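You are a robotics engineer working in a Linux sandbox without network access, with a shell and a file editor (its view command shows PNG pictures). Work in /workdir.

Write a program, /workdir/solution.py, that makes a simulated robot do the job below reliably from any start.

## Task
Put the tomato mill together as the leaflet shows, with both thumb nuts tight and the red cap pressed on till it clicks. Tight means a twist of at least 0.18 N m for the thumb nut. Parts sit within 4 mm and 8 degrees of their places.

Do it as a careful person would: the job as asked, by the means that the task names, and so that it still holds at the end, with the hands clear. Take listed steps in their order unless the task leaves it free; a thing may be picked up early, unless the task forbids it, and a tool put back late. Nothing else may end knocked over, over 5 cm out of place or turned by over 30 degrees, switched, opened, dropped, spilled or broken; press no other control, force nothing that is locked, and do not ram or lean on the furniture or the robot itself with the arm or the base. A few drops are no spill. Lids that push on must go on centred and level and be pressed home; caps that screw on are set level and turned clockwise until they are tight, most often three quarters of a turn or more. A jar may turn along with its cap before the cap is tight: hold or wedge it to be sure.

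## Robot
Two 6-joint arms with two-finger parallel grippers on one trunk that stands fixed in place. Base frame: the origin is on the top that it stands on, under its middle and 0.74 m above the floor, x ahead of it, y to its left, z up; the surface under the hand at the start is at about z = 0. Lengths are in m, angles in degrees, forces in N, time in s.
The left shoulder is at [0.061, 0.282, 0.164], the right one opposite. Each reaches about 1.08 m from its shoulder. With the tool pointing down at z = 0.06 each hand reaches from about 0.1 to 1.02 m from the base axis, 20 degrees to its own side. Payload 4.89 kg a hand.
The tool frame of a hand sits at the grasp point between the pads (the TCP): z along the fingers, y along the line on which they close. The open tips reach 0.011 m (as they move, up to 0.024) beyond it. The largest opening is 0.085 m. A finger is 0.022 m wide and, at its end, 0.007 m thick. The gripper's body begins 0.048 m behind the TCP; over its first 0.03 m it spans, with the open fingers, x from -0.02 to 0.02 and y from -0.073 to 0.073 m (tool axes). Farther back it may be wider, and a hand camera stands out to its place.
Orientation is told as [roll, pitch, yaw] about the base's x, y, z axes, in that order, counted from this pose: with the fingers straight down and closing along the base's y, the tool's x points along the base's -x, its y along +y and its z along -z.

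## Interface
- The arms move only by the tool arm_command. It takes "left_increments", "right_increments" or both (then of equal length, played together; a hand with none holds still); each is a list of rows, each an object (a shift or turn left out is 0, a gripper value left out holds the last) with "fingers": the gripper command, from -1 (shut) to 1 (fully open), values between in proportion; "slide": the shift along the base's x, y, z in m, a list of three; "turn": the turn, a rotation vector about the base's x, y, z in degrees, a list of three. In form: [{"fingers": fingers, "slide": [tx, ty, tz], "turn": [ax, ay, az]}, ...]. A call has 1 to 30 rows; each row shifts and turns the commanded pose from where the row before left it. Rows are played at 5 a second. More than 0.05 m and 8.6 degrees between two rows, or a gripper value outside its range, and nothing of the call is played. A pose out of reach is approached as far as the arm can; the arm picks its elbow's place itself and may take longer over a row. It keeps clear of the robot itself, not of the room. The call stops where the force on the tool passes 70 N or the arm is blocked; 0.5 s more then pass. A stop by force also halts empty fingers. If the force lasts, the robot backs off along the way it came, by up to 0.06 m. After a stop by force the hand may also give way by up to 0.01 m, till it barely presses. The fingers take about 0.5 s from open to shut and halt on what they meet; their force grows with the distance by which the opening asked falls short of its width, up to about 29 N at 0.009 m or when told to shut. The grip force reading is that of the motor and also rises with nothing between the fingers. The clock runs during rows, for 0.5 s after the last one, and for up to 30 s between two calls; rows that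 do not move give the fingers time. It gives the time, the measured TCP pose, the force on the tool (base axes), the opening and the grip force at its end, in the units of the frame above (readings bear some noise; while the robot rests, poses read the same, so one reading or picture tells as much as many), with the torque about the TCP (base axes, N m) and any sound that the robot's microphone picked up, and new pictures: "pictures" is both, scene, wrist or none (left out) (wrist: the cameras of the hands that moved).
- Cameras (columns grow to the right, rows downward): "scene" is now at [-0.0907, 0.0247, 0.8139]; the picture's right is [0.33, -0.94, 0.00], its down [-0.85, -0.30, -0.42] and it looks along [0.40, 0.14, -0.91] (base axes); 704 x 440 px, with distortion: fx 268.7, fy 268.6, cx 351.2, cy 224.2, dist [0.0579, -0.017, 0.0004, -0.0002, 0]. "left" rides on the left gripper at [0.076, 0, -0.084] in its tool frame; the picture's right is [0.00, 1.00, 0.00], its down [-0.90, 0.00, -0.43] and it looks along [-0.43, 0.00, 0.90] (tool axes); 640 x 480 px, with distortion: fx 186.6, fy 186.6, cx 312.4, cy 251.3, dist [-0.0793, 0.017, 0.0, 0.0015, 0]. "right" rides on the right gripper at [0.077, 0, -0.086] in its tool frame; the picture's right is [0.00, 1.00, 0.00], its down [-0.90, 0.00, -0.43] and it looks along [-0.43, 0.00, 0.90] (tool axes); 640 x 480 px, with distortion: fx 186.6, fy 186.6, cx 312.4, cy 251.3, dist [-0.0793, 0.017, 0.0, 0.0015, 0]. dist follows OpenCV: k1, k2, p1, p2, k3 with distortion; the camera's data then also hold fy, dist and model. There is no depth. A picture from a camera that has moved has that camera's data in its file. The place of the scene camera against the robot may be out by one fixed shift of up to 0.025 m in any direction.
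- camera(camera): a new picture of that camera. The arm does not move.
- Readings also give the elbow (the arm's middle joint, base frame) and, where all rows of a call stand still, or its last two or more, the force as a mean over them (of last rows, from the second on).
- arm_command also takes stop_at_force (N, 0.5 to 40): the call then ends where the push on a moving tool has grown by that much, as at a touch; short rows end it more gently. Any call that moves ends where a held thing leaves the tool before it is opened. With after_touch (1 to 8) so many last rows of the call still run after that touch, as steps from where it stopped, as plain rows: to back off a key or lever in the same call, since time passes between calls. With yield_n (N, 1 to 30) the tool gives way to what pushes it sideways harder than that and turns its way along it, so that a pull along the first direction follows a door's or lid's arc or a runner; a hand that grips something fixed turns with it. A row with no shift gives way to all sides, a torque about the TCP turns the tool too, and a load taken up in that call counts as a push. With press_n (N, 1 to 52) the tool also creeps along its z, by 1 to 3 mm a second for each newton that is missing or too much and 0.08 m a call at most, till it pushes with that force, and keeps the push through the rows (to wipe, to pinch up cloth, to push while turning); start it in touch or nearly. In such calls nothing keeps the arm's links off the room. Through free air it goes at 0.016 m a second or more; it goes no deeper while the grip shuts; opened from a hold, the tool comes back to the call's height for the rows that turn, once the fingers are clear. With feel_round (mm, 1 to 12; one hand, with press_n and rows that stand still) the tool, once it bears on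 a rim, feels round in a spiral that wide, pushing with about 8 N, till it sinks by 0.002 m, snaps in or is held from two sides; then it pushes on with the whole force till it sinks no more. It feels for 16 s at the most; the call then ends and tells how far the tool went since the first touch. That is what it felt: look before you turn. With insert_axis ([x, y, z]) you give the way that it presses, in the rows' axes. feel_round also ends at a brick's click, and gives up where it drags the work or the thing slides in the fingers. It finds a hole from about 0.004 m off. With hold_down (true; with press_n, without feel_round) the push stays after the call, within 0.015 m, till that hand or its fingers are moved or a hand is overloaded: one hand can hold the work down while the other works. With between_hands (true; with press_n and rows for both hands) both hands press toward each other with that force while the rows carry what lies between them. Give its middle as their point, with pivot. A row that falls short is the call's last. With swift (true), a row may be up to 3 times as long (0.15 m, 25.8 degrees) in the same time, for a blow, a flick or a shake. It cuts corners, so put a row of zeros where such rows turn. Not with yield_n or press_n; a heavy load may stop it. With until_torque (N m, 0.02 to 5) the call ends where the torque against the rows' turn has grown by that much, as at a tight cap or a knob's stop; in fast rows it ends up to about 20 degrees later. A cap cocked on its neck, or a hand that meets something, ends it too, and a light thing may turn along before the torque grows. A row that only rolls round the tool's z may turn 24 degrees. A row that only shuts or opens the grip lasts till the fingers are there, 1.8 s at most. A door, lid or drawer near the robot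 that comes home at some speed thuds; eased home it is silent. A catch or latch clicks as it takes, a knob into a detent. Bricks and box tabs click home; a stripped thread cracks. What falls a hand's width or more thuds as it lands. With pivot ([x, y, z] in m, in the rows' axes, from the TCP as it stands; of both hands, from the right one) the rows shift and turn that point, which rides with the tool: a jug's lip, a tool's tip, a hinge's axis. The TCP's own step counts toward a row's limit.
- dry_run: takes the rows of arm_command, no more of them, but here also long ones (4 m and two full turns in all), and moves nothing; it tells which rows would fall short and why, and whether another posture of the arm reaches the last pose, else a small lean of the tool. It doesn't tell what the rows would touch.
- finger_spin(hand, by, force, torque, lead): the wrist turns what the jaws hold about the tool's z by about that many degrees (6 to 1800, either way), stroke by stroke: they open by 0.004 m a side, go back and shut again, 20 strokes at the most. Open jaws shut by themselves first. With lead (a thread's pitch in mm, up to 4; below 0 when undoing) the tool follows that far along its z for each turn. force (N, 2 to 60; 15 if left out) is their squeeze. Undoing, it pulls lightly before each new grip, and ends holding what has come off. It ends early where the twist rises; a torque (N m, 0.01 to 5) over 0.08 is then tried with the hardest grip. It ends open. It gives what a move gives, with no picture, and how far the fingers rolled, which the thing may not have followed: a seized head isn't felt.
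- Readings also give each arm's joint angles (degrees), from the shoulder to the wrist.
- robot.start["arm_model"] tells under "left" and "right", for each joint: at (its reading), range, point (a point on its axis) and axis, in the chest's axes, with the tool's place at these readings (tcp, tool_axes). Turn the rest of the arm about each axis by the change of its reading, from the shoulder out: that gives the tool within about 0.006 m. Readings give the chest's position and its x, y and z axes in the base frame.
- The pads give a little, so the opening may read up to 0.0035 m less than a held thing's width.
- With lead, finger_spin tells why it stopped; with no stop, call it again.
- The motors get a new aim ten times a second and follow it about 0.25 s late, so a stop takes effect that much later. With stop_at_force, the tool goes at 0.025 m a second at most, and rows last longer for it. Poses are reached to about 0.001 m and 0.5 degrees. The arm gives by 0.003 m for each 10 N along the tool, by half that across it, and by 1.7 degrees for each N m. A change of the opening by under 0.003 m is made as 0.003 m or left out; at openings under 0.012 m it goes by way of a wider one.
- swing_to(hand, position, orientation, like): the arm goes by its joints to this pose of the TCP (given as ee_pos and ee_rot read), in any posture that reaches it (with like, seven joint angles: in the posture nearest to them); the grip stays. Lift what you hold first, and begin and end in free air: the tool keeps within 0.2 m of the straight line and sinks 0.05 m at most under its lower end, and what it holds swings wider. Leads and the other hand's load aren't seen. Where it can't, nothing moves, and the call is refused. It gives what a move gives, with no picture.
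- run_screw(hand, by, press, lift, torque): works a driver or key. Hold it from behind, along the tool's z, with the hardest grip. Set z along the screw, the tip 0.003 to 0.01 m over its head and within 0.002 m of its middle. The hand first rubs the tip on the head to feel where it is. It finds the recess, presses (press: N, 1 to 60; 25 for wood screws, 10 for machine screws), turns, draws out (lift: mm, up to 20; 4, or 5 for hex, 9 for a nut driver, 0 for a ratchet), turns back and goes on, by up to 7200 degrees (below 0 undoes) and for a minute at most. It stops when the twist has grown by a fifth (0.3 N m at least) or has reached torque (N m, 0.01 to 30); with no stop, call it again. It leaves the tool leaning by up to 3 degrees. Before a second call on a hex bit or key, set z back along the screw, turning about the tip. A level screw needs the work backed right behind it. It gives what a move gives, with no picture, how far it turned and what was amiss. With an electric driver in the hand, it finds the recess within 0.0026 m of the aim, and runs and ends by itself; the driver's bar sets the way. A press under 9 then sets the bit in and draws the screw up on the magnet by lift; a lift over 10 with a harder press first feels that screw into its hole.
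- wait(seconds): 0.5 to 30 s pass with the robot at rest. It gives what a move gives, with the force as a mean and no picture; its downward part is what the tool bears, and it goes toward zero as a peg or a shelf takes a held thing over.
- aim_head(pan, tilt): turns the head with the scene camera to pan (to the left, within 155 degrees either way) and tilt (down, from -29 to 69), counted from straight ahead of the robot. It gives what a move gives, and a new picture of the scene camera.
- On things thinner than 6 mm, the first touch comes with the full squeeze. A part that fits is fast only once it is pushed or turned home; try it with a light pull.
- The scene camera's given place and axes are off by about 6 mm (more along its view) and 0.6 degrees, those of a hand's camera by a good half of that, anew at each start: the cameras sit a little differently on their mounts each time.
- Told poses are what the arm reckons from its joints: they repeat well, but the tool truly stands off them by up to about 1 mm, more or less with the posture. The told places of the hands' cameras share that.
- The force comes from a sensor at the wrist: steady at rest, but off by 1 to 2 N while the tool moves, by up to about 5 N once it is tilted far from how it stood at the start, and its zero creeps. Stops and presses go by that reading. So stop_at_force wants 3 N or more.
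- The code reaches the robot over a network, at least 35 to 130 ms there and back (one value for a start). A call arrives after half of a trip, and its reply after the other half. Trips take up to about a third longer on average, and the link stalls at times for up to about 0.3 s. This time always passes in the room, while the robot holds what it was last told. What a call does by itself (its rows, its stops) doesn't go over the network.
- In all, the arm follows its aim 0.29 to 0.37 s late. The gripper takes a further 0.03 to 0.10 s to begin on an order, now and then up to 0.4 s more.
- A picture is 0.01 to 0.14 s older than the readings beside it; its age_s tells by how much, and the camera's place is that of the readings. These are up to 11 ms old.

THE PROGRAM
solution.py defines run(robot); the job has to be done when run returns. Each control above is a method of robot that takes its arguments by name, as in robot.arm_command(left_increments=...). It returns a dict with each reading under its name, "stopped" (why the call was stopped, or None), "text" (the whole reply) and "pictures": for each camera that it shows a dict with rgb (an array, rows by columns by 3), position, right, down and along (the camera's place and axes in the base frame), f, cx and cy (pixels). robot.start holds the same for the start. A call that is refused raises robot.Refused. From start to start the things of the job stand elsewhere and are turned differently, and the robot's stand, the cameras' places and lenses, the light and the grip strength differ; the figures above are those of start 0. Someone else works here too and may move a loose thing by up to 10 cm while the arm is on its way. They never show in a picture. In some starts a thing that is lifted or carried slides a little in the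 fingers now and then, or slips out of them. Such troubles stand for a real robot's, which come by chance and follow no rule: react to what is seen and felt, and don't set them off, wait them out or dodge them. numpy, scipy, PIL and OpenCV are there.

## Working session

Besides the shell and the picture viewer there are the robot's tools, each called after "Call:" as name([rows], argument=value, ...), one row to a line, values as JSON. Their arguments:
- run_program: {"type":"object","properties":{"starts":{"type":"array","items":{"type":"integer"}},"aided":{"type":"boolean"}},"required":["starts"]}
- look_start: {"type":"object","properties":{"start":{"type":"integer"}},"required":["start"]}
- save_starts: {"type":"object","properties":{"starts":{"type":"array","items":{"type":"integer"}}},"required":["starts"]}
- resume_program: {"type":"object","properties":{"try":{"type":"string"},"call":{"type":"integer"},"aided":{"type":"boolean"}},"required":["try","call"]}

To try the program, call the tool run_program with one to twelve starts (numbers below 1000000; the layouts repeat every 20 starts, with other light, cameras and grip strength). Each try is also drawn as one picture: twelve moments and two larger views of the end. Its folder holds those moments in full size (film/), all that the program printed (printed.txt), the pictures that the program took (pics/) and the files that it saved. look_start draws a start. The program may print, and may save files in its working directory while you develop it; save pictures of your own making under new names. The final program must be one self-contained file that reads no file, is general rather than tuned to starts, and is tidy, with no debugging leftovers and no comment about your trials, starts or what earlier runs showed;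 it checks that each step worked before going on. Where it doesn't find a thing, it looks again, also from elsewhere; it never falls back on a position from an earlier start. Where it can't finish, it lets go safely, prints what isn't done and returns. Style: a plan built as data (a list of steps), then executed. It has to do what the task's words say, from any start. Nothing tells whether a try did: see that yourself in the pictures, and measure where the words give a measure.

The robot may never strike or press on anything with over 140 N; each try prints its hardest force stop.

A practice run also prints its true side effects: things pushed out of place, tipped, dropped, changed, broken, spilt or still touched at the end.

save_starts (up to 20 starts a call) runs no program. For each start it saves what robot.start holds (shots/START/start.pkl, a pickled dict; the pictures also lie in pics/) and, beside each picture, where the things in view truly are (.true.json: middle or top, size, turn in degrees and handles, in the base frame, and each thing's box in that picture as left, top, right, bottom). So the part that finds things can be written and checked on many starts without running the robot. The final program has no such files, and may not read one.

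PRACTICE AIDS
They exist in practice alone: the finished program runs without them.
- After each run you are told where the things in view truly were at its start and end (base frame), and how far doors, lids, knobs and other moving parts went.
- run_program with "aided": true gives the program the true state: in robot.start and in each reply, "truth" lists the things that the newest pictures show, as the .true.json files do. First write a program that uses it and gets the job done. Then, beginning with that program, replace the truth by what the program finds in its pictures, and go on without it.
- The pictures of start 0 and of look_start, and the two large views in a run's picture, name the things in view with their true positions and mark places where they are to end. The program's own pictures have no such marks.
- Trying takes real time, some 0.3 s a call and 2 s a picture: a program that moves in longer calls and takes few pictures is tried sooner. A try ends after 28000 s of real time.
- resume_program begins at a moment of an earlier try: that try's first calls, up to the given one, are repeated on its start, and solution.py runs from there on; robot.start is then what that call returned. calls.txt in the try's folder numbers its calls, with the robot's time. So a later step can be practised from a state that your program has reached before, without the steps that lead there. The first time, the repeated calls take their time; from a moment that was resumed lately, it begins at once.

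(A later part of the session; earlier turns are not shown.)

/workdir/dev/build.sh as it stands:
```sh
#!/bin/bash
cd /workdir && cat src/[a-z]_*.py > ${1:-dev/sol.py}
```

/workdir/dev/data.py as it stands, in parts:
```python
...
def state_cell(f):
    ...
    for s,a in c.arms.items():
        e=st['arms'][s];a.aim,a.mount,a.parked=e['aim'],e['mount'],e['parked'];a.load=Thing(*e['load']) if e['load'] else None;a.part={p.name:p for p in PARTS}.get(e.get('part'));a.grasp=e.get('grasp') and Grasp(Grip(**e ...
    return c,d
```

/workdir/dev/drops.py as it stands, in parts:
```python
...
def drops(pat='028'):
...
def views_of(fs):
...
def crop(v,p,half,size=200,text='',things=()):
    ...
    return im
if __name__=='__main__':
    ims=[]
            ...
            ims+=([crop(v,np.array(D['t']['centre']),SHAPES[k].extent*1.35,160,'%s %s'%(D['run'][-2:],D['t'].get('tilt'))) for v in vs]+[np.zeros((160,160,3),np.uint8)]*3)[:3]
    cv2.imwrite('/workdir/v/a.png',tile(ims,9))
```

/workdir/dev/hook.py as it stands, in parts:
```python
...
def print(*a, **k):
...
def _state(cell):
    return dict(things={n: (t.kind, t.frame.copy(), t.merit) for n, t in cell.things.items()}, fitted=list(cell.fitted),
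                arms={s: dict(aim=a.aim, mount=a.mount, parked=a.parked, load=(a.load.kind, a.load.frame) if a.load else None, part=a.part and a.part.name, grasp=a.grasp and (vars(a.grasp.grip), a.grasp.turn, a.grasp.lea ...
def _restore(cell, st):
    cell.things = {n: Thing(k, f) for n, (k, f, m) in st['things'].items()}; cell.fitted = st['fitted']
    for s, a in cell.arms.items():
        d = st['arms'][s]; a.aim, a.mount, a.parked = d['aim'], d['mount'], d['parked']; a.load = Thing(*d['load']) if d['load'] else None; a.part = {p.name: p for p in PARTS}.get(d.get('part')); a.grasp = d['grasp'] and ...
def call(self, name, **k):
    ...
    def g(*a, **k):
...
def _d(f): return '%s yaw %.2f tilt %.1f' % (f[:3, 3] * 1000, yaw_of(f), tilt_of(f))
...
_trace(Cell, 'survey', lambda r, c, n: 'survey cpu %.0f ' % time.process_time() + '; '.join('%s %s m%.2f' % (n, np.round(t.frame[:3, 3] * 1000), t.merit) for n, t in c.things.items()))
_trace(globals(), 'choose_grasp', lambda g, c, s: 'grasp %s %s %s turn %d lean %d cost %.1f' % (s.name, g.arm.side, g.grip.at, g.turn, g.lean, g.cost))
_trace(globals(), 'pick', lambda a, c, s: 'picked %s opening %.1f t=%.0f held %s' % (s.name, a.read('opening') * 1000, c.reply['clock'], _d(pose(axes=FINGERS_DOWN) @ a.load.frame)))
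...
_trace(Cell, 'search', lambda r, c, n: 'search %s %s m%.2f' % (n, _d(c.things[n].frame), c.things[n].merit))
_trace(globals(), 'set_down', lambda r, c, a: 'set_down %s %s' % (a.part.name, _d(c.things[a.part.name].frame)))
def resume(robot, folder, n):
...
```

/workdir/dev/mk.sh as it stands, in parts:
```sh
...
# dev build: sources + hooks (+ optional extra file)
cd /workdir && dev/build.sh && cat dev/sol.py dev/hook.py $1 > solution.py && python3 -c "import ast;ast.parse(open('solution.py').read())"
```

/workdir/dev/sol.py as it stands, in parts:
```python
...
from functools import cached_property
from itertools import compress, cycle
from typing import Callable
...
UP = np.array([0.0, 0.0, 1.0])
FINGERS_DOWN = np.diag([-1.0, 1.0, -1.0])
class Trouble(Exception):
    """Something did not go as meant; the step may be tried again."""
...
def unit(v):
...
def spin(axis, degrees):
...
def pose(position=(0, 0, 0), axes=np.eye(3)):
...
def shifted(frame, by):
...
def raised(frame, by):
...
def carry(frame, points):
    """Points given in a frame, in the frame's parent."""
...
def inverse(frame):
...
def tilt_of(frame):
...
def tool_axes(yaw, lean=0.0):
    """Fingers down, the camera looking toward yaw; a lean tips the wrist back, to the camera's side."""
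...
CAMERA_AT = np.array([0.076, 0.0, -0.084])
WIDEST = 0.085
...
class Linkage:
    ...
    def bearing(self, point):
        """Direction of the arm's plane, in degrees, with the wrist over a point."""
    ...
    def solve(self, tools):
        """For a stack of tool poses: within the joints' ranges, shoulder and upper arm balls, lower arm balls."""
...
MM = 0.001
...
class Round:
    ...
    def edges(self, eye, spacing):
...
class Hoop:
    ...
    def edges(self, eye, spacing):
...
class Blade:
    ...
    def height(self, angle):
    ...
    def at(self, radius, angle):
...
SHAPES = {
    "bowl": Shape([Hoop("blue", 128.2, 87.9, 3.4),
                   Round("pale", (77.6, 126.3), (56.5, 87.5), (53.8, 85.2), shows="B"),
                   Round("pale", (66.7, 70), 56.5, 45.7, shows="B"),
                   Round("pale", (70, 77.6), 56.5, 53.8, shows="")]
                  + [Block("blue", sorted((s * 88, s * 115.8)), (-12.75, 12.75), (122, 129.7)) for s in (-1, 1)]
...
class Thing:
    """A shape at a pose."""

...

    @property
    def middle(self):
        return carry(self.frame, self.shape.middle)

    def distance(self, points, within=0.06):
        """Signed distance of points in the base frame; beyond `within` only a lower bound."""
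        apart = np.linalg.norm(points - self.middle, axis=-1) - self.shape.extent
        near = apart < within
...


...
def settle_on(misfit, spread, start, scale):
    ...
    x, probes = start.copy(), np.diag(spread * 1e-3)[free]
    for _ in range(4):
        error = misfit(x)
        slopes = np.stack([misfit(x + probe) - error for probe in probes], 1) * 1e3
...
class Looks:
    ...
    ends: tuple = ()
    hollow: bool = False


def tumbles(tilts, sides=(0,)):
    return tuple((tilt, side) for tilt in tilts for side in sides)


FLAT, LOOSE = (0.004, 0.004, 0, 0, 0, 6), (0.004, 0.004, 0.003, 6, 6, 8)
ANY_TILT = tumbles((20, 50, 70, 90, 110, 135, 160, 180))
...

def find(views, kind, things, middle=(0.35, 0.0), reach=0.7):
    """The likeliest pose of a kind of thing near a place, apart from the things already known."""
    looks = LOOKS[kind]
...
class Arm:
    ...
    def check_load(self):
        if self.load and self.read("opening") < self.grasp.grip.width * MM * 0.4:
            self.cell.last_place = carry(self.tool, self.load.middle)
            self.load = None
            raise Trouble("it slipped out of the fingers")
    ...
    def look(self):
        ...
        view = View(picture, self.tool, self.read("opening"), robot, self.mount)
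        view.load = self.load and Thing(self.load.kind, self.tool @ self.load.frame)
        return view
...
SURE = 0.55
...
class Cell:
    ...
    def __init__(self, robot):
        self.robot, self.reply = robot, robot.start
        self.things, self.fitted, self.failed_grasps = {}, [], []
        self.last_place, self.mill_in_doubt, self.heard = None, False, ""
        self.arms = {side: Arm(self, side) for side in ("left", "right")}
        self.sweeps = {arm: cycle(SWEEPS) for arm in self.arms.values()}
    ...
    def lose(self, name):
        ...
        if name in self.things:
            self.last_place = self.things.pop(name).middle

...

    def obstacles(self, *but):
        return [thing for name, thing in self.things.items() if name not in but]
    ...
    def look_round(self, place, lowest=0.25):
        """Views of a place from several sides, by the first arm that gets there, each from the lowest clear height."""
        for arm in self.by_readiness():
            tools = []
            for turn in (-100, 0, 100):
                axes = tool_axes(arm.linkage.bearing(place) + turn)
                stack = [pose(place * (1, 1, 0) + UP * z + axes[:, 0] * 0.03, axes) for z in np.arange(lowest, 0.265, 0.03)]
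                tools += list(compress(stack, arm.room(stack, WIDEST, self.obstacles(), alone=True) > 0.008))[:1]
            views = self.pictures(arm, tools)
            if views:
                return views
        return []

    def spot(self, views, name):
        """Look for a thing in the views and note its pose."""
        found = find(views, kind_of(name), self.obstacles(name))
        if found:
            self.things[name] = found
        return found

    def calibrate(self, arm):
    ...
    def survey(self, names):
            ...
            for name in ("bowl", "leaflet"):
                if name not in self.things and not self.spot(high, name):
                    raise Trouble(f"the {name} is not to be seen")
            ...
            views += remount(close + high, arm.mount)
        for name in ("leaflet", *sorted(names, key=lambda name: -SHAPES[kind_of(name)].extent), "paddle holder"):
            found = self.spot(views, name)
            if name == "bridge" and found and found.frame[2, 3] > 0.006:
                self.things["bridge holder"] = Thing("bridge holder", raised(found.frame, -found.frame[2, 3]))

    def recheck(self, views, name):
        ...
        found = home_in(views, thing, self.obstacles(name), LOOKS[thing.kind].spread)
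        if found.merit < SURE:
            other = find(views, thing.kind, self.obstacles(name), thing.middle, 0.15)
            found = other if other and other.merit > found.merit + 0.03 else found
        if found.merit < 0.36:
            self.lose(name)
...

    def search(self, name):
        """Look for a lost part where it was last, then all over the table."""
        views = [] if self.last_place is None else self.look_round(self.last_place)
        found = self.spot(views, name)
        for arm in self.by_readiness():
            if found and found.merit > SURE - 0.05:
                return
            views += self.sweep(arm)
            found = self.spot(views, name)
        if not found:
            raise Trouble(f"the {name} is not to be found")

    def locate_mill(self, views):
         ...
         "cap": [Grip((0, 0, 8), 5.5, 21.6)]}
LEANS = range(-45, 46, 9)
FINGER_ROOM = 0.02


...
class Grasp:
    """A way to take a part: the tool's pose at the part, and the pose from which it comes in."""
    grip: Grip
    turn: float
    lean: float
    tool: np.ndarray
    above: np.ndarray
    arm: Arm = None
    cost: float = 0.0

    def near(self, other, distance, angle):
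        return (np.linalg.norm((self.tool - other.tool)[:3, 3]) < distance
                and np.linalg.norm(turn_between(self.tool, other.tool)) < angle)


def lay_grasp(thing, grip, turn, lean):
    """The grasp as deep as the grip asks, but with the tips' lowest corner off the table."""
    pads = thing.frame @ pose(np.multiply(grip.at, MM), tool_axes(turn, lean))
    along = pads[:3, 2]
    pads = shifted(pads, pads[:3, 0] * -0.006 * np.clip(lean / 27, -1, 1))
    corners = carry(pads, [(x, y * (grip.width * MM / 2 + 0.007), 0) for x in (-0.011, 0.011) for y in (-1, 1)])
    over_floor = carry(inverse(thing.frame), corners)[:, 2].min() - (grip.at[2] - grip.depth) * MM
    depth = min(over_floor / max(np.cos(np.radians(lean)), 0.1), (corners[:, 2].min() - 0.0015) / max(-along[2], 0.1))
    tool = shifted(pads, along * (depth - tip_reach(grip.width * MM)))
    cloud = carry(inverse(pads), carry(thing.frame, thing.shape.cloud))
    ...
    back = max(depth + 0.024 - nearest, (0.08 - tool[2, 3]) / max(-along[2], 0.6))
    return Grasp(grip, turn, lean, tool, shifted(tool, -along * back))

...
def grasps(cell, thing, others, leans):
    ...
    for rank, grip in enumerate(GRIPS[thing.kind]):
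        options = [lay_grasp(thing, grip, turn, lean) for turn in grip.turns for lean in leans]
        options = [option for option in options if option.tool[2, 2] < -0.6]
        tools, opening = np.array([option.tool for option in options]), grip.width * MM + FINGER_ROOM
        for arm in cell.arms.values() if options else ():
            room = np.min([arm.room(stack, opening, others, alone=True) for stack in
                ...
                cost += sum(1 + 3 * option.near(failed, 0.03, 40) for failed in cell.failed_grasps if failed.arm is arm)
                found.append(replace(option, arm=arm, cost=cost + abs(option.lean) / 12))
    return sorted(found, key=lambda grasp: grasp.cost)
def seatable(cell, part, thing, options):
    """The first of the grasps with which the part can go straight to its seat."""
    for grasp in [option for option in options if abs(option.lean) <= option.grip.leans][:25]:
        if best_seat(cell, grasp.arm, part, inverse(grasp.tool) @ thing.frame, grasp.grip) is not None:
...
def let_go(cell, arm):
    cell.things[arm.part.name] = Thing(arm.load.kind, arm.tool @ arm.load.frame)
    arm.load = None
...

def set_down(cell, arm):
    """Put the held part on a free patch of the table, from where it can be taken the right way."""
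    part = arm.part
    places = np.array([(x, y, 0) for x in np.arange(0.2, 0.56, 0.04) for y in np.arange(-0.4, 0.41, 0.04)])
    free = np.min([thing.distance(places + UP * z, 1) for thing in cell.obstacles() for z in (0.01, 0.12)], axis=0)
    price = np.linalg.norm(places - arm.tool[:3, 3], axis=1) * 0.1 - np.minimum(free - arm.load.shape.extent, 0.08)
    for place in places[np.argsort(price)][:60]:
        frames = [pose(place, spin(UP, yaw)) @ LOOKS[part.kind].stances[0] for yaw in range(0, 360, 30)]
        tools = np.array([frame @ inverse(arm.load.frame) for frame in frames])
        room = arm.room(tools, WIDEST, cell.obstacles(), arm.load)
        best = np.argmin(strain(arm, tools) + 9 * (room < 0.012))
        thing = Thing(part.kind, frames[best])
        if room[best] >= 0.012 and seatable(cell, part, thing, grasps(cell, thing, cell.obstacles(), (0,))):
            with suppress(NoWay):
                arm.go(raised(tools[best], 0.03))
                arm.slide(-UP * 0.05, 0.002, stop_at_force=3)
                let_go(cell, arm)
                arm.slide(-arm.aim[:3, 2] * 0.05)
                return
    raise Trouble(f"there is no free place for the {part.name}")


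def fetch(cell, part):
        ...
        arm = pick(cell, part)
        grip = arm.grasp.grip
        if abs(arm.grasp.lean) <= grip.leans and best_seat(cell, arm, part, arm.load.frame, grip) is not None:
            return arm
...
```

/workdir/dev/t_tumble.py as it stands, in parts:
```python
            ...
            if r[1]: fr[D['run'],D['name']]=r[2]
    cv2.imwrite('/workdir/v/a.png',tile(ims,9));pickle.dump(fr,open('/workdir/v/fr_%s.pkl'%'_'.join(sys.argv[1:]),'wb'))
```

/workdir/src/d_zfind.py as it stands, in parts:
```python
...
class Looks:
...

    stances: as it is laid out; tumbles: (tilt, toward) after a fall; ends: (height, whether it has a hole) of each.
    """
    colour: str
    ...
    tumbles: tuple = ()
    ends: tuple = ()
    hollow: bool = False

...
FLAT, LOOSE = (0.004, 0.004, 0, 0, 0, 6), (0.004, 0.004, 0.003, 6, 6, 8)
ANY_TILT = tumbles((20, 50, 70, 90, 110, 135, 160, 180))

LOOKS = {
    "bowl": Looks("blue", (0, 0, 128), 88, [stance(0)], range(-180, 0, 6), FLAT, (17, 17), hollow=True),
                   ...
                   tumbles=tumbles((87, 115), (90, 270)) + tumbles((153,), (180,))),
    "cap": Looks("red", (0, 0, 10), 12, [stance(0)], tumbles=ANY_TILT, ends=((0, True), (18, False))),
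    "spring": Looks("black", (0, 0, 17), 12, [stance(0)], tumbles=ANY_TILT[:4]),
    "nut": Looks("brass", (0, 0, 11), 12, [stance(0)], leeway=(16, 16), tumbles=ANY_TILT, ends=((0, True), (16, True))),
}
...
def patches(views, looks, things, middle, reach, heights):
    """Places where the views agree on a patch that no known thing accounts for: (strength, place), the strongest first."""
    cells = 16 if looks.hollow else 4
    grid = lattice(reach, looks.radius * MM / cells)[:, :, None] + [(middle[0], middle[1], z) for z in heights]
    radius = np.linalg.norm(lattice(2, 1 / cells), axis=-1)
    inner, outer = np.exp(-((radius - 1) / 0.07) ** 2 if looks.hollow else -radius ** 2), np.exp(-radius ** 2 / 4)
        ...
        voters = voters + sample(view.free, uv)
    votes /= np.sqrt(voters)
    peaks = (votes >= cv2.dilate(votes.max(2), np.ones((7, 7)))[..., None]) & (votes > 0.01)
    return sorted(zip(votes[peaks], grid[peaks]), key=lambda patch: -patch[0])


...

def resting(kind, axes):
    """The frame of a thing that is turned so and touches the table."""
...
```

```bash
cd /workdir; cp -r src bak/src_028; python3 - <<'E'
import re
p='src/d_zfind.py';s=open(p).read()
i=s.index('def resting(kind, axes):')
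s=s[:i]+'''# ---------------------------------------------------------------- finding a part that fell

ON_TABLE, ANY_HEIGHT = (0.012, 0.028), np.arange(0.004, 0.2, 0.004)


def resting(kind, tilt, toward):
    """The frame of a thing that leans so and touches the table."""
    axes = stance(0, tilt, toward)[:3, :3]
    return pose(UP * -(SHAPES[kind].edges(axes[0] * 9)[:, :3] @ axes[2]).min(), axes)


def as_laid_out(thing):
    """Whether a part stands on the table or on its holder as it does at first."""
    return any(abs(tilt_of(thing.frame) - tilt_of(lie)) < 10 and abs(thing.frame - lie)[2, 3] < 0.008
               for lie in LOOKS[thing.kind].stances)


class Window:
    """A view's colours round a place, on a small grid of rays. It tells a small round part's ends apart by their shading."""

    def __init__(self, view, place, radius, things):
        along = unit(place - view.eye)
        across = unit(np.cross(along, (0.01, 0, 1)))
        grid = lattice(1, 1 / 20)
        points = place + (grid[..., :1] * across + grid[..., 1:2] * np.cross(along, across)) * radius
        self.rays, self.radius = unit(points - view.eye), radius
        self.starts, self.table = points - self.rays * radius, view.level(points, 0)
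        self.shown = view.shows(self.starts, things) & (np.linalg.norm(grid, axis=-1) <= 1)
        self.colours = np.sqrt(np.abs(sample(view.rgb, view.project(points))))[self.shown]
        self.ground = np.dstack([np.ones(grid.shape[:2]), grid[..., :2]])
        self.softness = 16 * np.linalg.norm(place - view.eye) / view.lens[0] / radius

    def misfit(self, thing):
        """How badly the part's image, under the light that suits it best, matches the colours."""
        local, distance = inverse(thing.frame), thing.shape.distance
        points, rays = carry(local, self.starts), self.rays @ thing.frame[:3, :3]
        for _ in range(16):
            apart = distance(points)[..., None]
            points = points + rays * np.minimum(apart, self.radius)
        hit = apart < 0.0003
        normals = unit(np.dstack([distance(points + step) - distance(points - step) for step in np.eye(3) * 0.0004]))
        openness = np.clip(distance(points + normals * 0.006) / 0.006, 0, 1)[..., None]
        shading = np.dstack([hit, normals, normals * np.roll(normals, 1, -1), normals[..., :2] ** 2]) * openness
        shadow = np.exp(-np.maximum(distance(carry(local, self.table)), 0) / 0.006)
        terms = blur(np.dstack([shading * hit, hit, np.dstack([self.ground, shadow]) * ~hit]), self.softness)[self.shown]
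        weights = np.linalg.solve(terms.T @ terms + 0.3 * np.eye(terms.shape[1]), terms.T @ self.colours)
        return np.log(np.sqrt(((terms @ weights - self.colours) ** 2).sum(1) + 1e-4).mean())


def lies_at(views, kind, place, count):
    """For each way in which a part may lie with its patch at a place, the poses that suit the views best."""
    looks = LOOKS[kind]
    patch, leeway = np.multiply(looks.patch, MM), np.multiply(looks.leeway, MM)
    shifts = lattice(leeway, max(leeway[1] / 16, np.linalg.norm(views[0].eye - place) / 140)).reshape(-1, 3)
    for lie in looks.stances + [resting(kind, *tumble) for tumble in looks.tumbles]:
        yaws = range(0, 360, looks.yaws.step if len(looks.yaws) > 1 else 20) if tilt_of(lie) % 180 else looks.yaws
        above = place[2] - carry(lie, patch)[2]
        frames = [pose(UP * above * (above > 0.012), spin(UP, yaw)) @ lie for yaw in yaws]
        frames = [shifted(frame, (place - carry(frame, patch)) * (1, 1, 0)) for frame in frames]
        for frame in best_poses(views, kind, frames, shifts, count):
            yield Thing(kind, frame)


def play_of(thing):
    """How far a fallen part may be off a pose that it was tried in."""
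    return LOOSE if carry(thing.frame, thing.shape.cloud)[:, 2].min() > 0.008 else (0.003, 0.003, 0.0005, 3, 3, 8)


def by_shading(views, kind, things, place):
    """A small round part's likeliest pose at a place."""
    windows = [Window(view, place, SHAPES[kind].extent * 1.25, things) for view in views]
    windows = [window for window in windows if window.shown[10:-10, 10:-10].mean() > 0.5]

    def misfit(thing):
        return sum(window.misfit(thing) for window in windows)

    tried = sorted(lies_at(views, kind, place, 18), key=misfit)
    tried = tried[:10] + [thing for thing in tried[10:] if tilt_of(thing.frame) % 180 < 1]
    best = min(tried + [fit(views, thing, play_of(thing), things, about=pose(thing.middle))[0] for thing in tried], key=misfit)
    if as_laid_out(best):
        best = Thing(kind, pose((best.middle - best.shape.middle) * (1, 1, 0)))
    best.merit = merit(views, best, things) if windows else 0.0
    return best


def find_fallen(views, kind, things, middle):
    """The likeliest pose of a part close to a place, however it has come to lie; None if nothing shows there."""
    looks = LOOKS[kind]
    heights = ANY_HEIGHT if looks.radius < 20 else ON_TABLE
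    for _, place in patches(views, looks, things, middle, looks.radius * MM + 0.03, heights)[:1]:
        if len(looks.yaws) == 1 and looks.radius < 20:
            return by_shading(views, kind, things, place)
        return max((home_in(views, thing, things, play_of(thing), 0.003) for thing in lies_at(views, kind, place, 2)),
                   key=lambda thing: thing.merit)
    return None
'''
s=s.replace('''    stances: as it is laid out; tumbles: (tilt, toward) after a fall; ends: (height, whether it has a hole) of each.
''','''    stances: as it is laid out; tumbles: (tilt, toward) after a fall; leeway: how far off its patch may be seen.
''').replace("    ends: tuple = ()\n","").replace(", ends=((0, True), (18, False))","").replace(", ends=((0, True), (16, True))","")
s=s.replace('''    votes /= np.sqrt(voters)
''','''    votes /= np.sqrt(voters)
    aloft = (grid[..., 2] > max(ON_TABLE)) & (votes > 0) & (len(heights) > 1)
    votes[aloft] *= np.any([thing.distance(grid[aloft]) < looks.radius * MM * 1.5 for thing in things], axis=0)
''')
s=s.replace('''    """Places where the views agree on a patch that no known thing accounts for: (strength, place), the strongest first."""''','''    """Places where the views agree on a patch that no known thing accounts for: (strength, place), the strongest first.

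    Where its height is open, a patch over the table must have something to rest on.
    """''')
s=s.replace('''ON_TABLE, ANY_HEIGHT = (0.012, 0.028), np.arange(0.004, 0.2, 0.004)


def resting''','''def resting''').replace('''ANY_TILT = tumbles((20, 50, 70, 90, 110, 135, 160, 180))
''','''ANY_TILT = tumbles((20, 50, 70, 90, 110, 135, 160, 180))
ON_TABLE, ANY_HEIGHT = (0.012, 0.028), np.arange(0.004, 0.2, 0.004)
''')
open(p,'w').write(s)
E
cat > dev/t_fall.py <<'E'
from drops import *
from multiprocessing import Pool
def known(D,fs):
    st=load(fs[0])['state'];return [Thing(k,f) for n,(k,f,m) in st['things'].items() if n!=D['name']]
CENTRE={'nut':8,'cap':9,'spring':16,'sieve':10,'paddle':45,'bridge':4}
def centre(t): return carry(t.frame,(.034,0,.023) if t.kind=='crank' else (0,0,CENTRE[t.kind]*MM))
def one(D):
    k=kind_of(D['name']);vs=views_of(D['near']);things=known(D,D['near']);t=D['t'];t0=time.time()
    mid=np.array(t['centre'])
    if k=='crank': mid=patches(vs,LOOKS[k],things,mid,.06,ANY_HEIGHT[::2])[0][1]
    b=find_fallen(vs,k,things,mid)
    tt=t.get('tilt',0)
    if k in('spring','bridge'): tt=min(tt,180-tt)
    if not b: return '%s %s z%d tilt %d NONE'%(D['run'][-2:],k,t['centre'][2]*1000,tt),None
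    e=np.linalg.norm(centre(b)-t['centre'])*1000;dt=abs(tilt_of(b.frame)-tt)
    l='%s %-6s z%3d tilt %3d | %s m%.2f tilt %3.0f e%.1f %s v%d %.0fs'%(D['run'][-2:],k,t['centre'][2]*1000,tt,'!!' if e>4 or dt>12 else '  ',b.merit,tilt_of(b.frame),e,'L' if as_laid_out(b) else '-',len(vs),time.time()-t0)
    return l,([crop(v,centre(b),SHAPES[k].extent*1.35,160,'%s %s'%(D['run'][-2:],tt),[b]) for v in vs]+[np.zeros((160,160,3),np.uint8)]*3)[:3],b.frame
if __name__=='__main__':
    Ds=sorted([D for D in drops() if kind_of(D['name']) in sys.argv[1:] and D['near']],key=lambda D:kind_of(D['name']));ims=[];fr={}
    with Pool(2) as p:
        for D,r in zip(Ds,p.imap(one,Ds)):
            print(r[0],flush=True)
            if '!!' in r[0] or os.environ.get('ALL'): ims+=r[1] or []
            if r[1]: fr[D['run'],D['name']]=r[2]
    if ims: cv2.imwrite('/workdir/v/a.png',tile(ims,9))
    pickle.dump(fr,open('/workdir/v/fr_%s.pkl'%'_'.join(sys.argv[1:]),'wb'))
E
dev/build.sh; cd dev; time python3 t_fall.py nut cap spring crank paddle sieve bridge
```

```text
79 bridge z  4 tilt   0 | !! m0.68 tilt   7 e7.5 L v3 10s
83 bridge z 13 tilt  58 | !! m0.61 tilt  12 e2.2 - v3 8s
85 bridge z  8 tilt  17 |    m0.80 tilt   9 e0.6 L v2 6s
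87 bridge z134 tilt   0 | !! m0.14 tilt  12 e131.6 - v3 6s
89 bridge z 73 tilt  37 | !! m0.27 tilt   7 e88.9 L v3 8s
80 cap    z  9 tilt 180 |    m0.84 tilt 178 e0.8 - v3 2s
81 cap    z  9 tilt 180 |    m0.73 tilt 178 e1.1 - v3 2s
83 cap    z  9 tilt 180 |    m0.82 tilt 178 e1.5 - v3 2s
86 cap    z 11 tilt  85 |    m0.63 tilt  86 e0.8 - v3 2s
87 cap    z  9 tilt 180 | !! m0.66 tilt  68 e4.9 - v1 1s
88 cap    z 11 tilt  87 |    m0.57 tilt  89 e0.6 - v3 2s
89 cap    z  9 tilt 180 |    m0.76 tilt 177 e1.1 - v3 2s
80 crank  z 13 tilt  87 |    m0.60 tilt  86 e1.0 - v3 2s
81 crank  z 13 tilt  87 |    m0.54 tilt  87 e1.2 - v3 2s
83 crank  z 13 tilt  87 |    m0.60 tilt  86 e1.2 - v3 2s
86 crank  z 23 tilt   0 |    m0.63 tilt   0 e1.6 L v3 2s
87 crank  z 13 tilt  87 |    m0.57 tilt  87 e0.8 - v3 2s
88 crank  z 21 tilt  87 | !! m0.41 tilt 113 e5.8 - v3 2s
89 crank  z 12 tilt  89 |    m0.52 tilt  88 e1.3 - v3 3s
80 nut    z  8 tilt   0 |    m0.67 tilt   0 e0.4 L v3 2s
80 nut    z 97 tilt 172 | !! m0.21 tilt  64 e8.9 - v3 3s
81 nut    z  8 tilt   0 |    m0.68 tilt   0 e1.1 L v3 2s
81 nut    z 10 tilt  50 |    m0.63 tilt  50 e1.4 - v3 2s
85 nut    z  8 tilt   0 |    m0.64 tilt   0 e0.7 L v3 2s
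85 nut    z 11 tilt 164 |    m0.49 tilt 166 e1.0 - v3 3s
86 nut    z 12 tilt  90 |    m0.50 tilt  88 e0.6 - v3 3s
86 nut    z 10 tilt  50 |    m0.53 tilt  51 e1.2 - v3 3s
87 nut    z  8 tilt   0 |    m0.69 tilt   0 e0.5 L v3 3s
87 nut    z  8 tilt   0 |    m0.72 tilt   0 e1.1 L v3 2s
88 nut    z  8 tilt 180 |    m0.62 tilt 179 e0.5 - v3 2s
89 nut    z  8 tilt 180 |    m0.54 tilt 178 e0.7 - v3 2s
89 nut    z  8 tilt   0 |    m0.66 tilt   0 e1.5 L v3 2s
79 paddle z 25 tilt 120 |    m0.41 tilt 120 e3.5 - v3 6s
81 paddle z 45 tilt  12 |    m0.64 tilt  12 e1.8 L v3 6s
83 paddle z 44 tilt  15 |    m0.58 tilt  14 e1.1 L v3 6s
84 paddle z121 tilt 7 NONE
85 paddle z121 tilt 7 NONE
87 paddle z 44 tilt  14 |    m0.62 tilt  14 e0.6 L v3 6s
89 paddle z 44 tilt  14 |    m0.49 tilt  14 e1.0 L v3 8s
79 sieve  z 10 tilt   0 |    m0.81 tilt   1 e0.9 L v3 1s
81 sieve  z 10 tilt   0 | !! m0.36 tilt  20 e15.9 - v3 1s
83 sieve  z 10 tilt   0 |    m0.80 tilt   1 e1.2 L v3 1s
89 sieve  z 10 tilt   0 |    m0.80 tilt   1 e1.4 L v3 1s
79 spring z 11 tilt  90 |    m0.52 tilt  90 e1.4 - v3 2s
81 spring z 11 tilt  90 |    m0.62 tilt  93 e1.7 - v3 2s
83 spring z 11 tilt  90 |    m0.71 tilt  92 e1.3 - v3 1s
85 spring z 85 tilt  84 | !! m0.25 tilt  66 e11.9 - v3 2s
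87 spring z 16 tilt   0 |    m0.82 tilt   0 e1.1 L v3 1s
88 spring z 11 tilt  90 |    m0.70 tilt  90 e1.4 - v3 1s
89 spring z 11 tilt  90 |    m0.64 tilt  89 e1.0 - v3 1s
real	1m14.229s
user	2m23.385s
sys	0m1.191s
```

View /workdir/v/a.png

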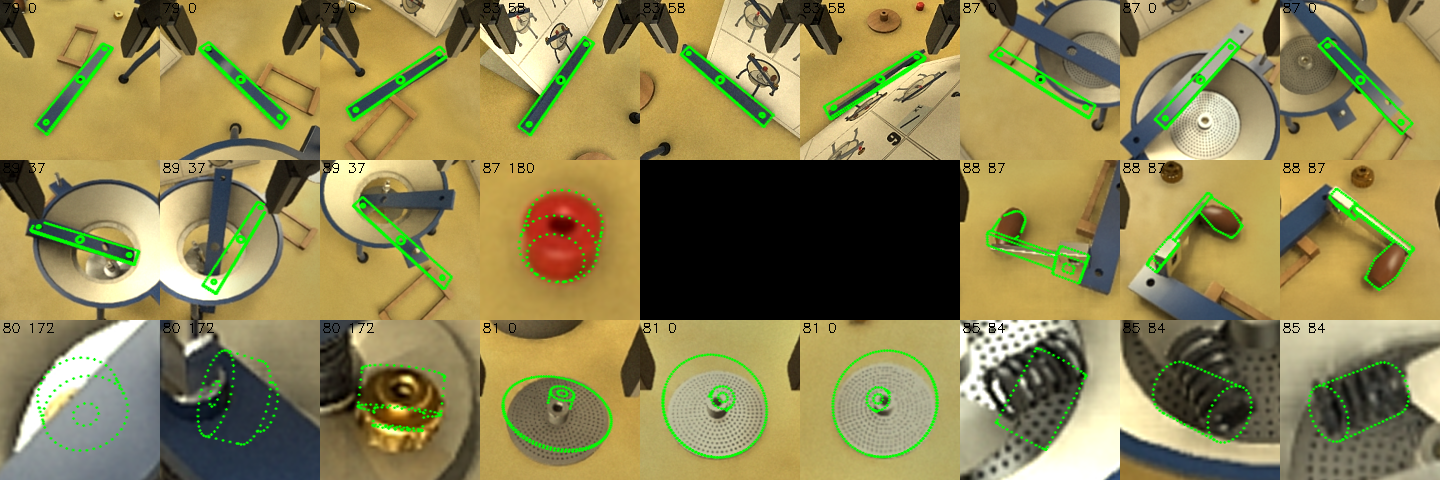

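```bash
cd /workdir; python3 - <<'E'
def sub(p,*pairs):
    s=open(p).read()
    for a,b in pairs:
        assert s.count(a)==1,(p,a,s.count(a))
        s=s.replace(a,b)
    open(p,'w').write(s)
sub('src/d_zfind.py',
('''    hollow: bool = False

''','''    hollow: bool = False

    @property
    def compact(self):
        """Whether the patch is small enough for its height to be told from the views."""
        return self.radius < 20

'''),
("frames = [pose(UP * above * (above > 0.012), spin(UP, yaw)) @ lie for yaw in yaws]","frames = [pose(UP * above * (looks.compact and above > 0.012), spin(UP, yaw)) @ lie for yaw in yaws]"),
('''    """How far a fallen part may be off a pose that it was tried in."""
    return LOOSE if carry(thing.frame, thing.shape.cloud)[:, 2].min() > 0.008 else (0.003, 0.003, 0.0005, 3, 3, 8)
''','''    """How far a part may be off the pose that it is thought to have."""
    if as_laid_out(thing):
        return LOOKS[thing.kind].spread
    return LOOSE if thing.lowest > 0.006 else (0.003, 0.003, 0.0005, 3, 3, 8)
'''),
('''    heights = ANY_HEIGHT if looks.radius < 20 else ON_TABLE
''','''    heights = ANY_HEIGHT if looks.compact else ON_TABLE[:1]
'''),
("if len(looks.yaws) == 1 and looks.radius < 20:","if looks.compact and len(looks.yaws) == 1:"),
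('''def find(views, kind, things, middle=(0.35, 0.0), reach=0.7):
    """The likeliest pose of a kind of thing near a place, apart from the things already known."""''','''def find(views, kind, things, middle, reach):
    """The likeliest pose of a kind of thing, as it is laid out, near a place and apart from the things already known."""'''),
)
sub('src/c_shapes.py',
('''    def distance(self, points, within=0.06):''','''    @property
    def lowest(self):
        return carry(self.frame, self.shape.cloud)[:, 2].min()

    def distance(self, points, within=0.06):'''))
sub('src/e_arm.py',
('''            self.cell.last_place = carry(self.tool, self.load.middle)
''','''            self.cell.last_seen[self.part.name] = self.held
'''),
('''    @property
    def other(self):''','''    @property
    def held(self):
        """What the hand holds, in the base frame."""
        return self.load and Thing(self.load.kind, self.tool @ self.load.frame)

    @property
    def other(self):'''),
("view.load = self.load and Thing(self.load.kind, self.tool @ self.load.frame)","view.load = self.held"))
sub('src/f_cell.py',
('''        self.things, self.fitted, self.failed_grasps = {}, [], []
        self.last_place, self.mill_in_doubt, self.heard = None, False, ""
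''','''        self.things, self.last_seen, self.fitted, self.failed_grasps = {}, {}, [], []
        self.mill_in_doubt, self.heard = False, ""
'''),
("self.last_place = self.things.pop(name).middle","self.last_seen[name] = self.things.pop(name)"),
('''    def obstacles(self, *but):''','''    def table(self):
        """The middle and the reach of the region in which things are looked for."""
        return (self.things["bowl"].frame[:2, 3] + (0.02, 0), (0.4, 0.65)) if "bowl" in self.things else ((0.35, 0), 0.7)

    def obstacles(self, *but):'''),
('''        """Views of a place from several sides, by the first arm that gets there, each from the lowest clear height."""
        for arm in self.by_readiness():
            tools = []
            for turn in (-100, 0, 100):
                axes = tool_axes(arm.linkage.bearing(place) + turn)
                stack = [pose(place * (1, 1, 0) + UP * z + axes[:, 0] * 0.03, axes) for z in np.arange(lowest, 0.265, 0.03)]
                tools += list(compress(stack, arm.room(stack, WIDEST, self.obstacles(), alone=True) > 0.008))[:1]
            views = self.pictures(arm, tools)
            if views:
                return views
        return []

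    def spot(self, views, name):
        """Look for a thing in the views and note its pose."""
        found = find(views, kind_of(name), self.obstacles(name))
        if found:
            self.things[name] = found
        return found
''','''        """Views of a place from several sides, each from the lowest clear height, if possible with nothing in between."""
        def hidden(tool):
            line = np.linspace(carry(tool, CAMERA_AT), place, 40)[:-4]
            return any(thing.distance(line).min() < 0.004 for thing in self.obstacles())

        views = []
        for arm in self.by_readiness():
            tools = []
            for side in (-100, 0, 100):
                turned = [tool_axes(arm.linkage.bearing(place) + side + turn) for turn in (0, -30, 30)]
                stack = [pose(place * (1, 1, 0) + UP * z + axes[:, 0] * 0.03, axes)
                         for z in np.arange(lowest, 0.265, 0.03) for axes in turned]
                tools += sorted(compress(stack, arm.room(stack, WIDEST, self.obstacles(), alone=True) > 0.008), key=hidden)[:1]
            views += self.pictures(arm, tools)
            if len(views) > 1:
                break
        return views

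    def spot(self, views, name, least=0.0):
        """Look for a thing in the views, unless it is known, and note its pose."""
        found = name not in self.things and find(views, kind_of(name), self.obstacles(), *self.table())
        if found and found.merit > least:
            self.things[name] = found
        return self.things.get(name)
'''),
("if name not in self.things and not self.spot(high, name):","if not self.spot(high, name):"),
('''        for name in ("leaflet", *sorted(names, key=lambda name: -SHAPES[kind_of(name)].extent), "paddle holder"):
            found = self.spot(views, name)
            if name == "bridge" and found and found.frame[2, 3] > 0.006:
                self.things["bridge holder"] = Thing("bridge holder", raised(found.frame, -found.frame[2, 3]))
''','''        self.things["leaflet"] = home_in(views, self.things["leaflet"], self.obstacles("leaflet"), FLAT, 0.02)
        for least in (SURE, 0.0):
            for name in sorted(names, key=lambda name: -SHAPES[kind_of(name)].extent):
                self.spot(views, name, least)
                self.add_bridge_holder()
        self.spot(views, "paddle holder")

    def add_bridge_holder(self):
        """A bridge that lies off the table has its holder under it."""
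        bridge = self.things.get("bridge")
        if bridge and bridge.lowest > 0.006:
            self.things["bridge holder"] = Thing("bridge holder", raised(bridge.frame, -bridge.frame[2, 3]))
'''),
('''        if found.merit < SURE:
            other = find''','''        if found.merit < SURE and as_laid_out(thing):
            other = find'''),
("if found.merit < 0.36:","if found.merit < (0.36 if as_laid_out(thing) else 0.22):"),
('''    def search(self, name):
        """Look for a lost part where it was last, then all over the table."""
        views = [] if self.last_place is None else self.look_round(self.last_place)
        found = self.spot(views, name)
        for arm in self.by_readiness():
            if found and found.merit > SURE - 0.05:
                return
            views += self.sweep(arm)
            found = self.spot(views, name)
        if not found:
            raise Trouble(f"the {name} is not to be found")
''','''    def likely_places(self, views, looks):
        """Where on the table or in the mill the views show a patch like a part's, the likeliest place first."""
        found = patches(views, looks, self.obstacles(), *self.table(), ON_TABLE)
        if looks.compact:
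            found += patches(views, looks, self.obstacles(), self.things["bowl"].middle, 0.12, IN_MILL)
        return [place for _, place in sorted(found, key=lambda patch: -patch[0])]

    def sightings(self, name):
        """What might be a lost part: looked for round its last place, then all over the table, and each time from close by."""
        kind, last, views, tried = kind_of(name), self.last_seen.get(name), [], []
        extent = SHAPES[kind].extent
        for arm in (None, *self.by_readiness()):
            if arm:
                views += self.sweep(arm)
            elif last:
                views = self.look_round(last.middle)
                if views and not LOOKS[kind].compact:
                    yield home_in(views, last, self.obstacles(), play_of(last))
            fresh = [place for place in self.likely_places(views, LOOKS[kind])
                     if all(np.linalg.norm(place - old) > extent for old in tried)]
            for place in fresh[:2]:
                tried.append(place)
                yield find_fallen(self.look_round(place, min(place[2] + extent + 0.03, 0.25)), kind, self.obstacles(), place)

    def search(self, name):
        """Find a lost part, however it lies."""
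        best = None
        for found in filter(None, self.sightings(name)):
            best = found if not best or found.merit > best.merit else best
            if best.merit > SURE - 0.1:
                break
        if not best or best.merit < 0.3:
            raise Trouble(f"the {name} is not to be found")
        self.things[name] = best
'''))
sub('src/d_zfind.py',("ON_TABLE, ANY_HEIGHT = (0.012, 0.028), np.arange(0.004, 0.2, 0.004)","ON_TABLE, IN_MILL, ANY_HEIGHT = (0.012, 0.028), np.arange(0.08, 0.19, 0.012), np.arange(0.004, 0.2, 0.004)"))
sub('src/g_take.py',
('''LEANS = range(-45, 46, 9)
FINGER_ROOM = 0.02
''','''LEANS = range(-171, 181, 9)
LEAST_LEAN, MOST_LEAN = -63, 36
FINGER_ROOM = 0.02
'''),
('''    """A way to take a part: the tool's pose at the part, and the pose from which it comes in."""
''','''    """A way to take a part: the tool's pose at the part, and the pose from which it comes in.

    turn and lean are told against the part; depth is how far the tips pass the grip's place.
    """
'''),
('''    above: np.ndarray
    arm: Arm = None
    cost: float = 0.0
''','''    above: np.ndarray
    depth: float
    fallen: bool
    arm: Arm = None
    cost: float = 0.0

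    @property
    def fit_to_seat(self):
        return not self.fallen and abs(self.lean) <= self.grip.leans

    @property
    def awkwardness(self):
        """A price for leaning, and for the tilt with which the part would have to be put down."""
        slant = np.degrees(np.arccos(np.clip(-self.tool[2, 2], -1, 1)))
        return np.hypot(self.lean, slant) / 17 + max(self.lean - MOST_LEAN, LEAST_LEAN - self.lean, 0) / 12
'''),
('''    along = pads[:3, 2]
    pads = shifted(pads, pads[:3, 0] * -0.006 * np.clip(lean / 27, -1, 1))
    corners = carry(pads, [(x, y * (grip.width * MM / 2 + 0.007), 0) for x in (-0.011, 0.011) for y in (-1, 1)])
    over_floor = carry(inverse(thing.frame), corners)[:, 2].min() - (grip.at[2] - grip.depth) * MM
    depth = min(over_floor / max(np.cos(np.radians(lean)), 0.1), (corners[:, 2].min() - 0.0015) / max(-along[2], 0.1))
''','''    along, slant, fallen = pads[:3, 2], np.degrees(np.arcsin(-pads[2, 0])), not as_laid_out(thing)
    pads = shifted(pads, pads[:3, 0] * -0.006 * np.clip((slant + (lean if abs(lean) < 90 else slant)) / 54, -1, 1))
    corners = carry(pads, [(x, y * (grip.width * MM / 2 + 0.017), 0) for x in (-0.011, 0.011) for y in (-1, 1)])
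    depth, floor = grip.depth * MM, thing.lowest + 0.002 if fallen and thing.lowest > 0.006 else 0.0015
    if abs(lean) <= 45:
        depth = (carry(inverse(thing.frame), corners)[:, 2].min() - grip.at[2] * MM + depth) / np.cos(np.radians(lean))
    depth = min(depth, (corners[:, 2].min() - floor) / max(-along[2], 0.1))
'''),
("return Grasp(grip, turn, lean, tool, shifted(tool, -along * back))","return Grasp(grip, turn, lean, tool, shifted(tool, -along * back), depth, fallen)"),
('''        options = [lay_grasp(thing, grip, turn, lean) for turn in grip.turns for lean in leans]
        options = [option for option in options if option.tool[2, 2] < -0.6]
''','''        options = [lay_grasp(thing, grip, turn, lean) for turn in grip.turns for lean in leans
                   if thing.frame[2, :3] @ tool_axes(turn, lean)[:, 2] < -0.42]
        options = [option for option in options if option.depth > 0.001 and abs(option.tool[2, 1]) < 0.4]
'''),
("cost=cost + abs(option.lean) / 12))","cost=cost + option.awkwardness))"),
("for grasp in [option for option in options if abs(option.lean) <= option.grip.leans][:25]:","for grasp in [option for option in options if option.fit_to_seat][:25]:"),
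("cell.things[arm.part.name] = Thing(arm.load.kind, arm.tool @ arm.load.frame)","cell.things[arm.part.name] = arm.held"),
('''def set_down(cell, arm):
    """Put the held part on a free patch of the table, from where it can be taken the right way."""
    part = arm.part
    places = np.array([(x, y, 0) for x in np.arange(0.2, 0.56, 0.04) for y in np.arange(-0.4, 0.41, 0.04)])
    free = np.min([thing.distance(places + UP * z, 1) for thing in cell.obstacles() for z in (0.01, 0.12)], axis=0)
    price = np.linalg.norm(places - arm.tool[:3, 3], axis=1) * 0.1 - np.minimum(free - arm.load.shape.extent, 0.08)
    for place in places[np.argsort(price)][:60]:
        frames = [pose(place, spin(UP, yaw)) @ LOOKS[part.kind].stances[0] for yaw in range(0, 360, 30)]
        tools = np.array([frame @ inverse(arm.load.frame) for frame in frames])
        room = arm.room(tools, WIDEST, cell.obstacles(), arm.load)
        best = np.argmin(strain(arm, tools) + 9 * (room < 0.012))
        thing = Thing(part.kind, frames[best])
        if room[best] >= 0.012 and seatable(cell, part, thing, grasps(cell, thing, cell.obstacles(), (0,))):
            with suppress(NoWay):
                arm.go(raised(tools[best], 0.03))
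                arm.slide(-UP * 0.05, 0.002, stop_at_force=3)
                let_go(cell, arm)
                arm.slide(-arm.aim[:3, 2] * 0.05)
                return
    raise Trouble(f"there is no free place for the {part.name}")
''','''def free_places(cell, arm):
    """Places on the table with room round them for the held part, the roomiest and nearest first."""
    places = np.array([(x, y, 0) for x in np.arange(0.2, 0.56, 0.04) for y in np.arange(-0.4, 0.41, 0.04)])
    free = np.min([thing.distance(places + UP * z, 1) for thing in cell.obstacles() for z in (0.01, 0.12)], axis=0)
    price = np.linalg.norm(places - arm.tool[:3, 3], axis=1) * 0.1 - np.minimum(free - arm.load.shape.extent, 0.08)
    return places[np.argsort(price)][:60]


def set_down(cell, arm):
    """Put the held part on the table, as upright as the hand's lean allows, where it can be taken the right way."""
    part, grasp = arm.part, arm.grasp
    upright = min(LOOKS[part.kind].stances, key=lambda lie: lie[2, 3])
    lies = [upright] + [resting(part.kind, np.copysign(tilt, grasp.lean), grasp.turn) for tilt in (18, 90, 180)]
    for lie, place in product(lies, free_places(cell, arm)):
        frames = [pose(place, spin(UP, yaw)) for yaw in range(0, 360, 30)]
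        tools = np.array([frame @ lie @ inverse(arm.load.frame) for frame in frames])
        room = arm.room(tools, WIDEST, cell.obstacles(), arm.load) * (tools[:, 2, 2] < -0.42)
        best = np.argmin(strain(arm, tools) + 9 * (room < 0.012))
        thing = Thing(part.kind, frames[best] @ upright)
        if room[best] >= 0.012 and seatable(cell, part, thing, grasps(cell, thing, cell.obstacles(), (0,))):
            with suppress(NoWay):
                arm.go(raised(tools[best], 0.03))
                arm.slide(-UP * 0.05, 0.002, stop_at_force=3)
                let_go(cell, arm)
                arm.slide(-arm.aim[:3, 2] * 0.05)
                if grasp.fallen or lie is not upright:
                    cell.lose(part.name)
                return
    raise Trouble(f"there is no free place for the {part.name}")
'''),
('''    for _ in range(4):
        if part.name not in cell.things:''','''    for _ in range(5):
        if part.name not in cell.things:'''),
('''        grip = arm.grasp.grip
        if abs(arm.grasp.lean) <= grip.leans and best_seat(cell, arm, part, arm.load.frame, grip) is not None:''','''        if arm.grasp.fit_to_seat and best_seat(cell, arm, part, arm.load.frame, arm.grasp.grip) is not None:'''))
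sub('src/a_head.py',("from itertools import compress, cycle","from itertools import compress, cycle, product"))
sub('dev/hook.py',("a.grasp.tool, a.grasp.above))","a.grasp.tool, a.grasp.above, a.grasp.depth, a.grasp.fallen))"),
("fitted=list(cell.fitted),","fitted=list(cell.fitted), last={n: (t.kind, t.frame.copy()) for n, t in cell.last_seen.items()},"),
("cell.fitted = st['fitted']","cell.fitted = st['fitted']; cell.last_seen = {n: Thing(*x) for n, x in st.get('last', {}).items()}"),
("*d['grasp'][1:], a)","*(d['grasp'][1:] + (0.005, False))[:6], a)"),
("'set_down %s %s' % (a.part.name, _d(c.things[a.part.name].frame)))","'set_down %s %s tool tilt %.0f' % (a.part.name, _d((c.things.get(a.part.name) or c.last_seen[a.part.name]).frame), tilt_of(a.tool @ pose(axes=FINGERS_DOWN))))\n_trace(globals(), 'find_fallen', lambda r, v, k, t, p: 'fallen? %s at %s views %d -> %s' % (k, p * 1000, len(v), r and '%s m%.2f' % (_d(r.frame), r.merit)))"),
("g.lean, g.cost))","g.lean, g.cost) + ' slant %.0f depth %.1f' % (np.degrees(np.arcsin(-g.tool[2, 0])), g.depth * 1000) + ' FALLEN' * g.fallen)"))
sub('dev/data.py',("*e['grasp'][1:],a)","*(e['grasp'][1:]+(.005,False))[:6],a)"))
E
dev/build.sh; cd dev; python3 -c "
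from sol import *
print(np.degrees(np.arcsin(-tool_axes(30,20)[2,0])))"; cat t_plan.py; time python3 t_fall.py crank paddle sieve bridge
```

```text
19.999999999999996
from data import *
for n in range(20):
    c=layout(n);out=[];t0=time.time();c.arms['right'].parked=True
    for step in PARTS:
        if step.name not in c.things: out.append(step.name+':?');continue
        th=c.things[step.name]
        try:
            g=choose_grasp(c,step);ok=seatable(c,step,th,[g])
            out.append('%s:%s%d%s%s'%(step.kind[:3],g.arm.side[0],g.lean,'' if g.grip is GRIPS[step.kind][0] else '*','' if ok else ' RELAY')+('(%.1f)'%g.cost if g.cost>3 else ''))
            g.arm.parked=False;g.arm.other.parked=True
        except Trouble as e: out.append(step.name+' NONE')
        c.things[step.name]=Thing(step.kind,c.things['bowl'].frame@pose(np.array(step.seat)*MM))
    print(n,'%.1fs'%(time.time()-t0),' '.join(out))
79 bridge z  4 tilt   0 |    m0.85 tilt   0 e0.5 L v3 11s
83 bridge z 13 tilt  58 | !! m0.63 tilt  28 e6.3 - v3 11s
85 bridge z  8 tilt  17 |    m0.81 tilt  16 e0.8 - v2 6s
87 bridge z134 tilt   0 | !! m0.12 tilt   0 e133.1 L v3 8s
89 bridge z 73 tilt  37 | !! m0.28 tilt  21 e84.7 - v3 8s
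80 crank  z 13 tilt  87 |    m0.60 tilt  86 e1.0 - v3 3s
81 crank  z 13 tilt  87 |    m0.54 tilt  87 e1.2 - v3 3s
83 crank  z 13 tilt  87 |    m0.60 tilt  86 e1.2 - v3 3s
86 crank  z 23 tilt   0 |    m0.63 tilt   0 e1.5 L v3 3s
87 crank  z 13 tilt  87 |    m0.57 tilt  87 e0.8 - v3 2s
88 crank  z 21 tilt  87 | !! m0.41 tilt 113 e5.8 - v3 2s
89 crank  z 12 tilt  89 |    m0.52 tilt  88 e1.3 - v3 3s
79 paddle z 25 tilt 120 |    m0.40 tilt 121 e1.4 - v3 7s
81 paddle z 45 tilt  12 |    m0.64 tilt  12 e1.9 L v3 7s
83 paddle z 44 tilt  15 |    m0.62 tilt  15 e1.0 L v3 6s
84 paddle z121 tilt 7 NONE
85 paddle z121 tilt 7 NONE
87 paddle z 44 tilt  14 |    m0.62 tilt  14 e0.6 L v3 6s
89 paddle z 44 tilt  14 |    m0.49 tilt  14 e1.0 L v3 9s
79 sieve  z 10 tilt   0 |    m0.81 tilt   0 e0.5 L v3 1s
81 sieve  z 10 tilt   0 |    m0.76 tilt   0 e1.4 L v3 1s
83 sieve  z 10 tilt   0 |    m0.80 tilt   0 e1.0 L v3 1s
89 sieve  z 10 tilt   0 |    m0.79 tilt   0 e1.4 L v3 1s
real	0m53.056s
user	1m40.177s
sys	0m0.679s
```

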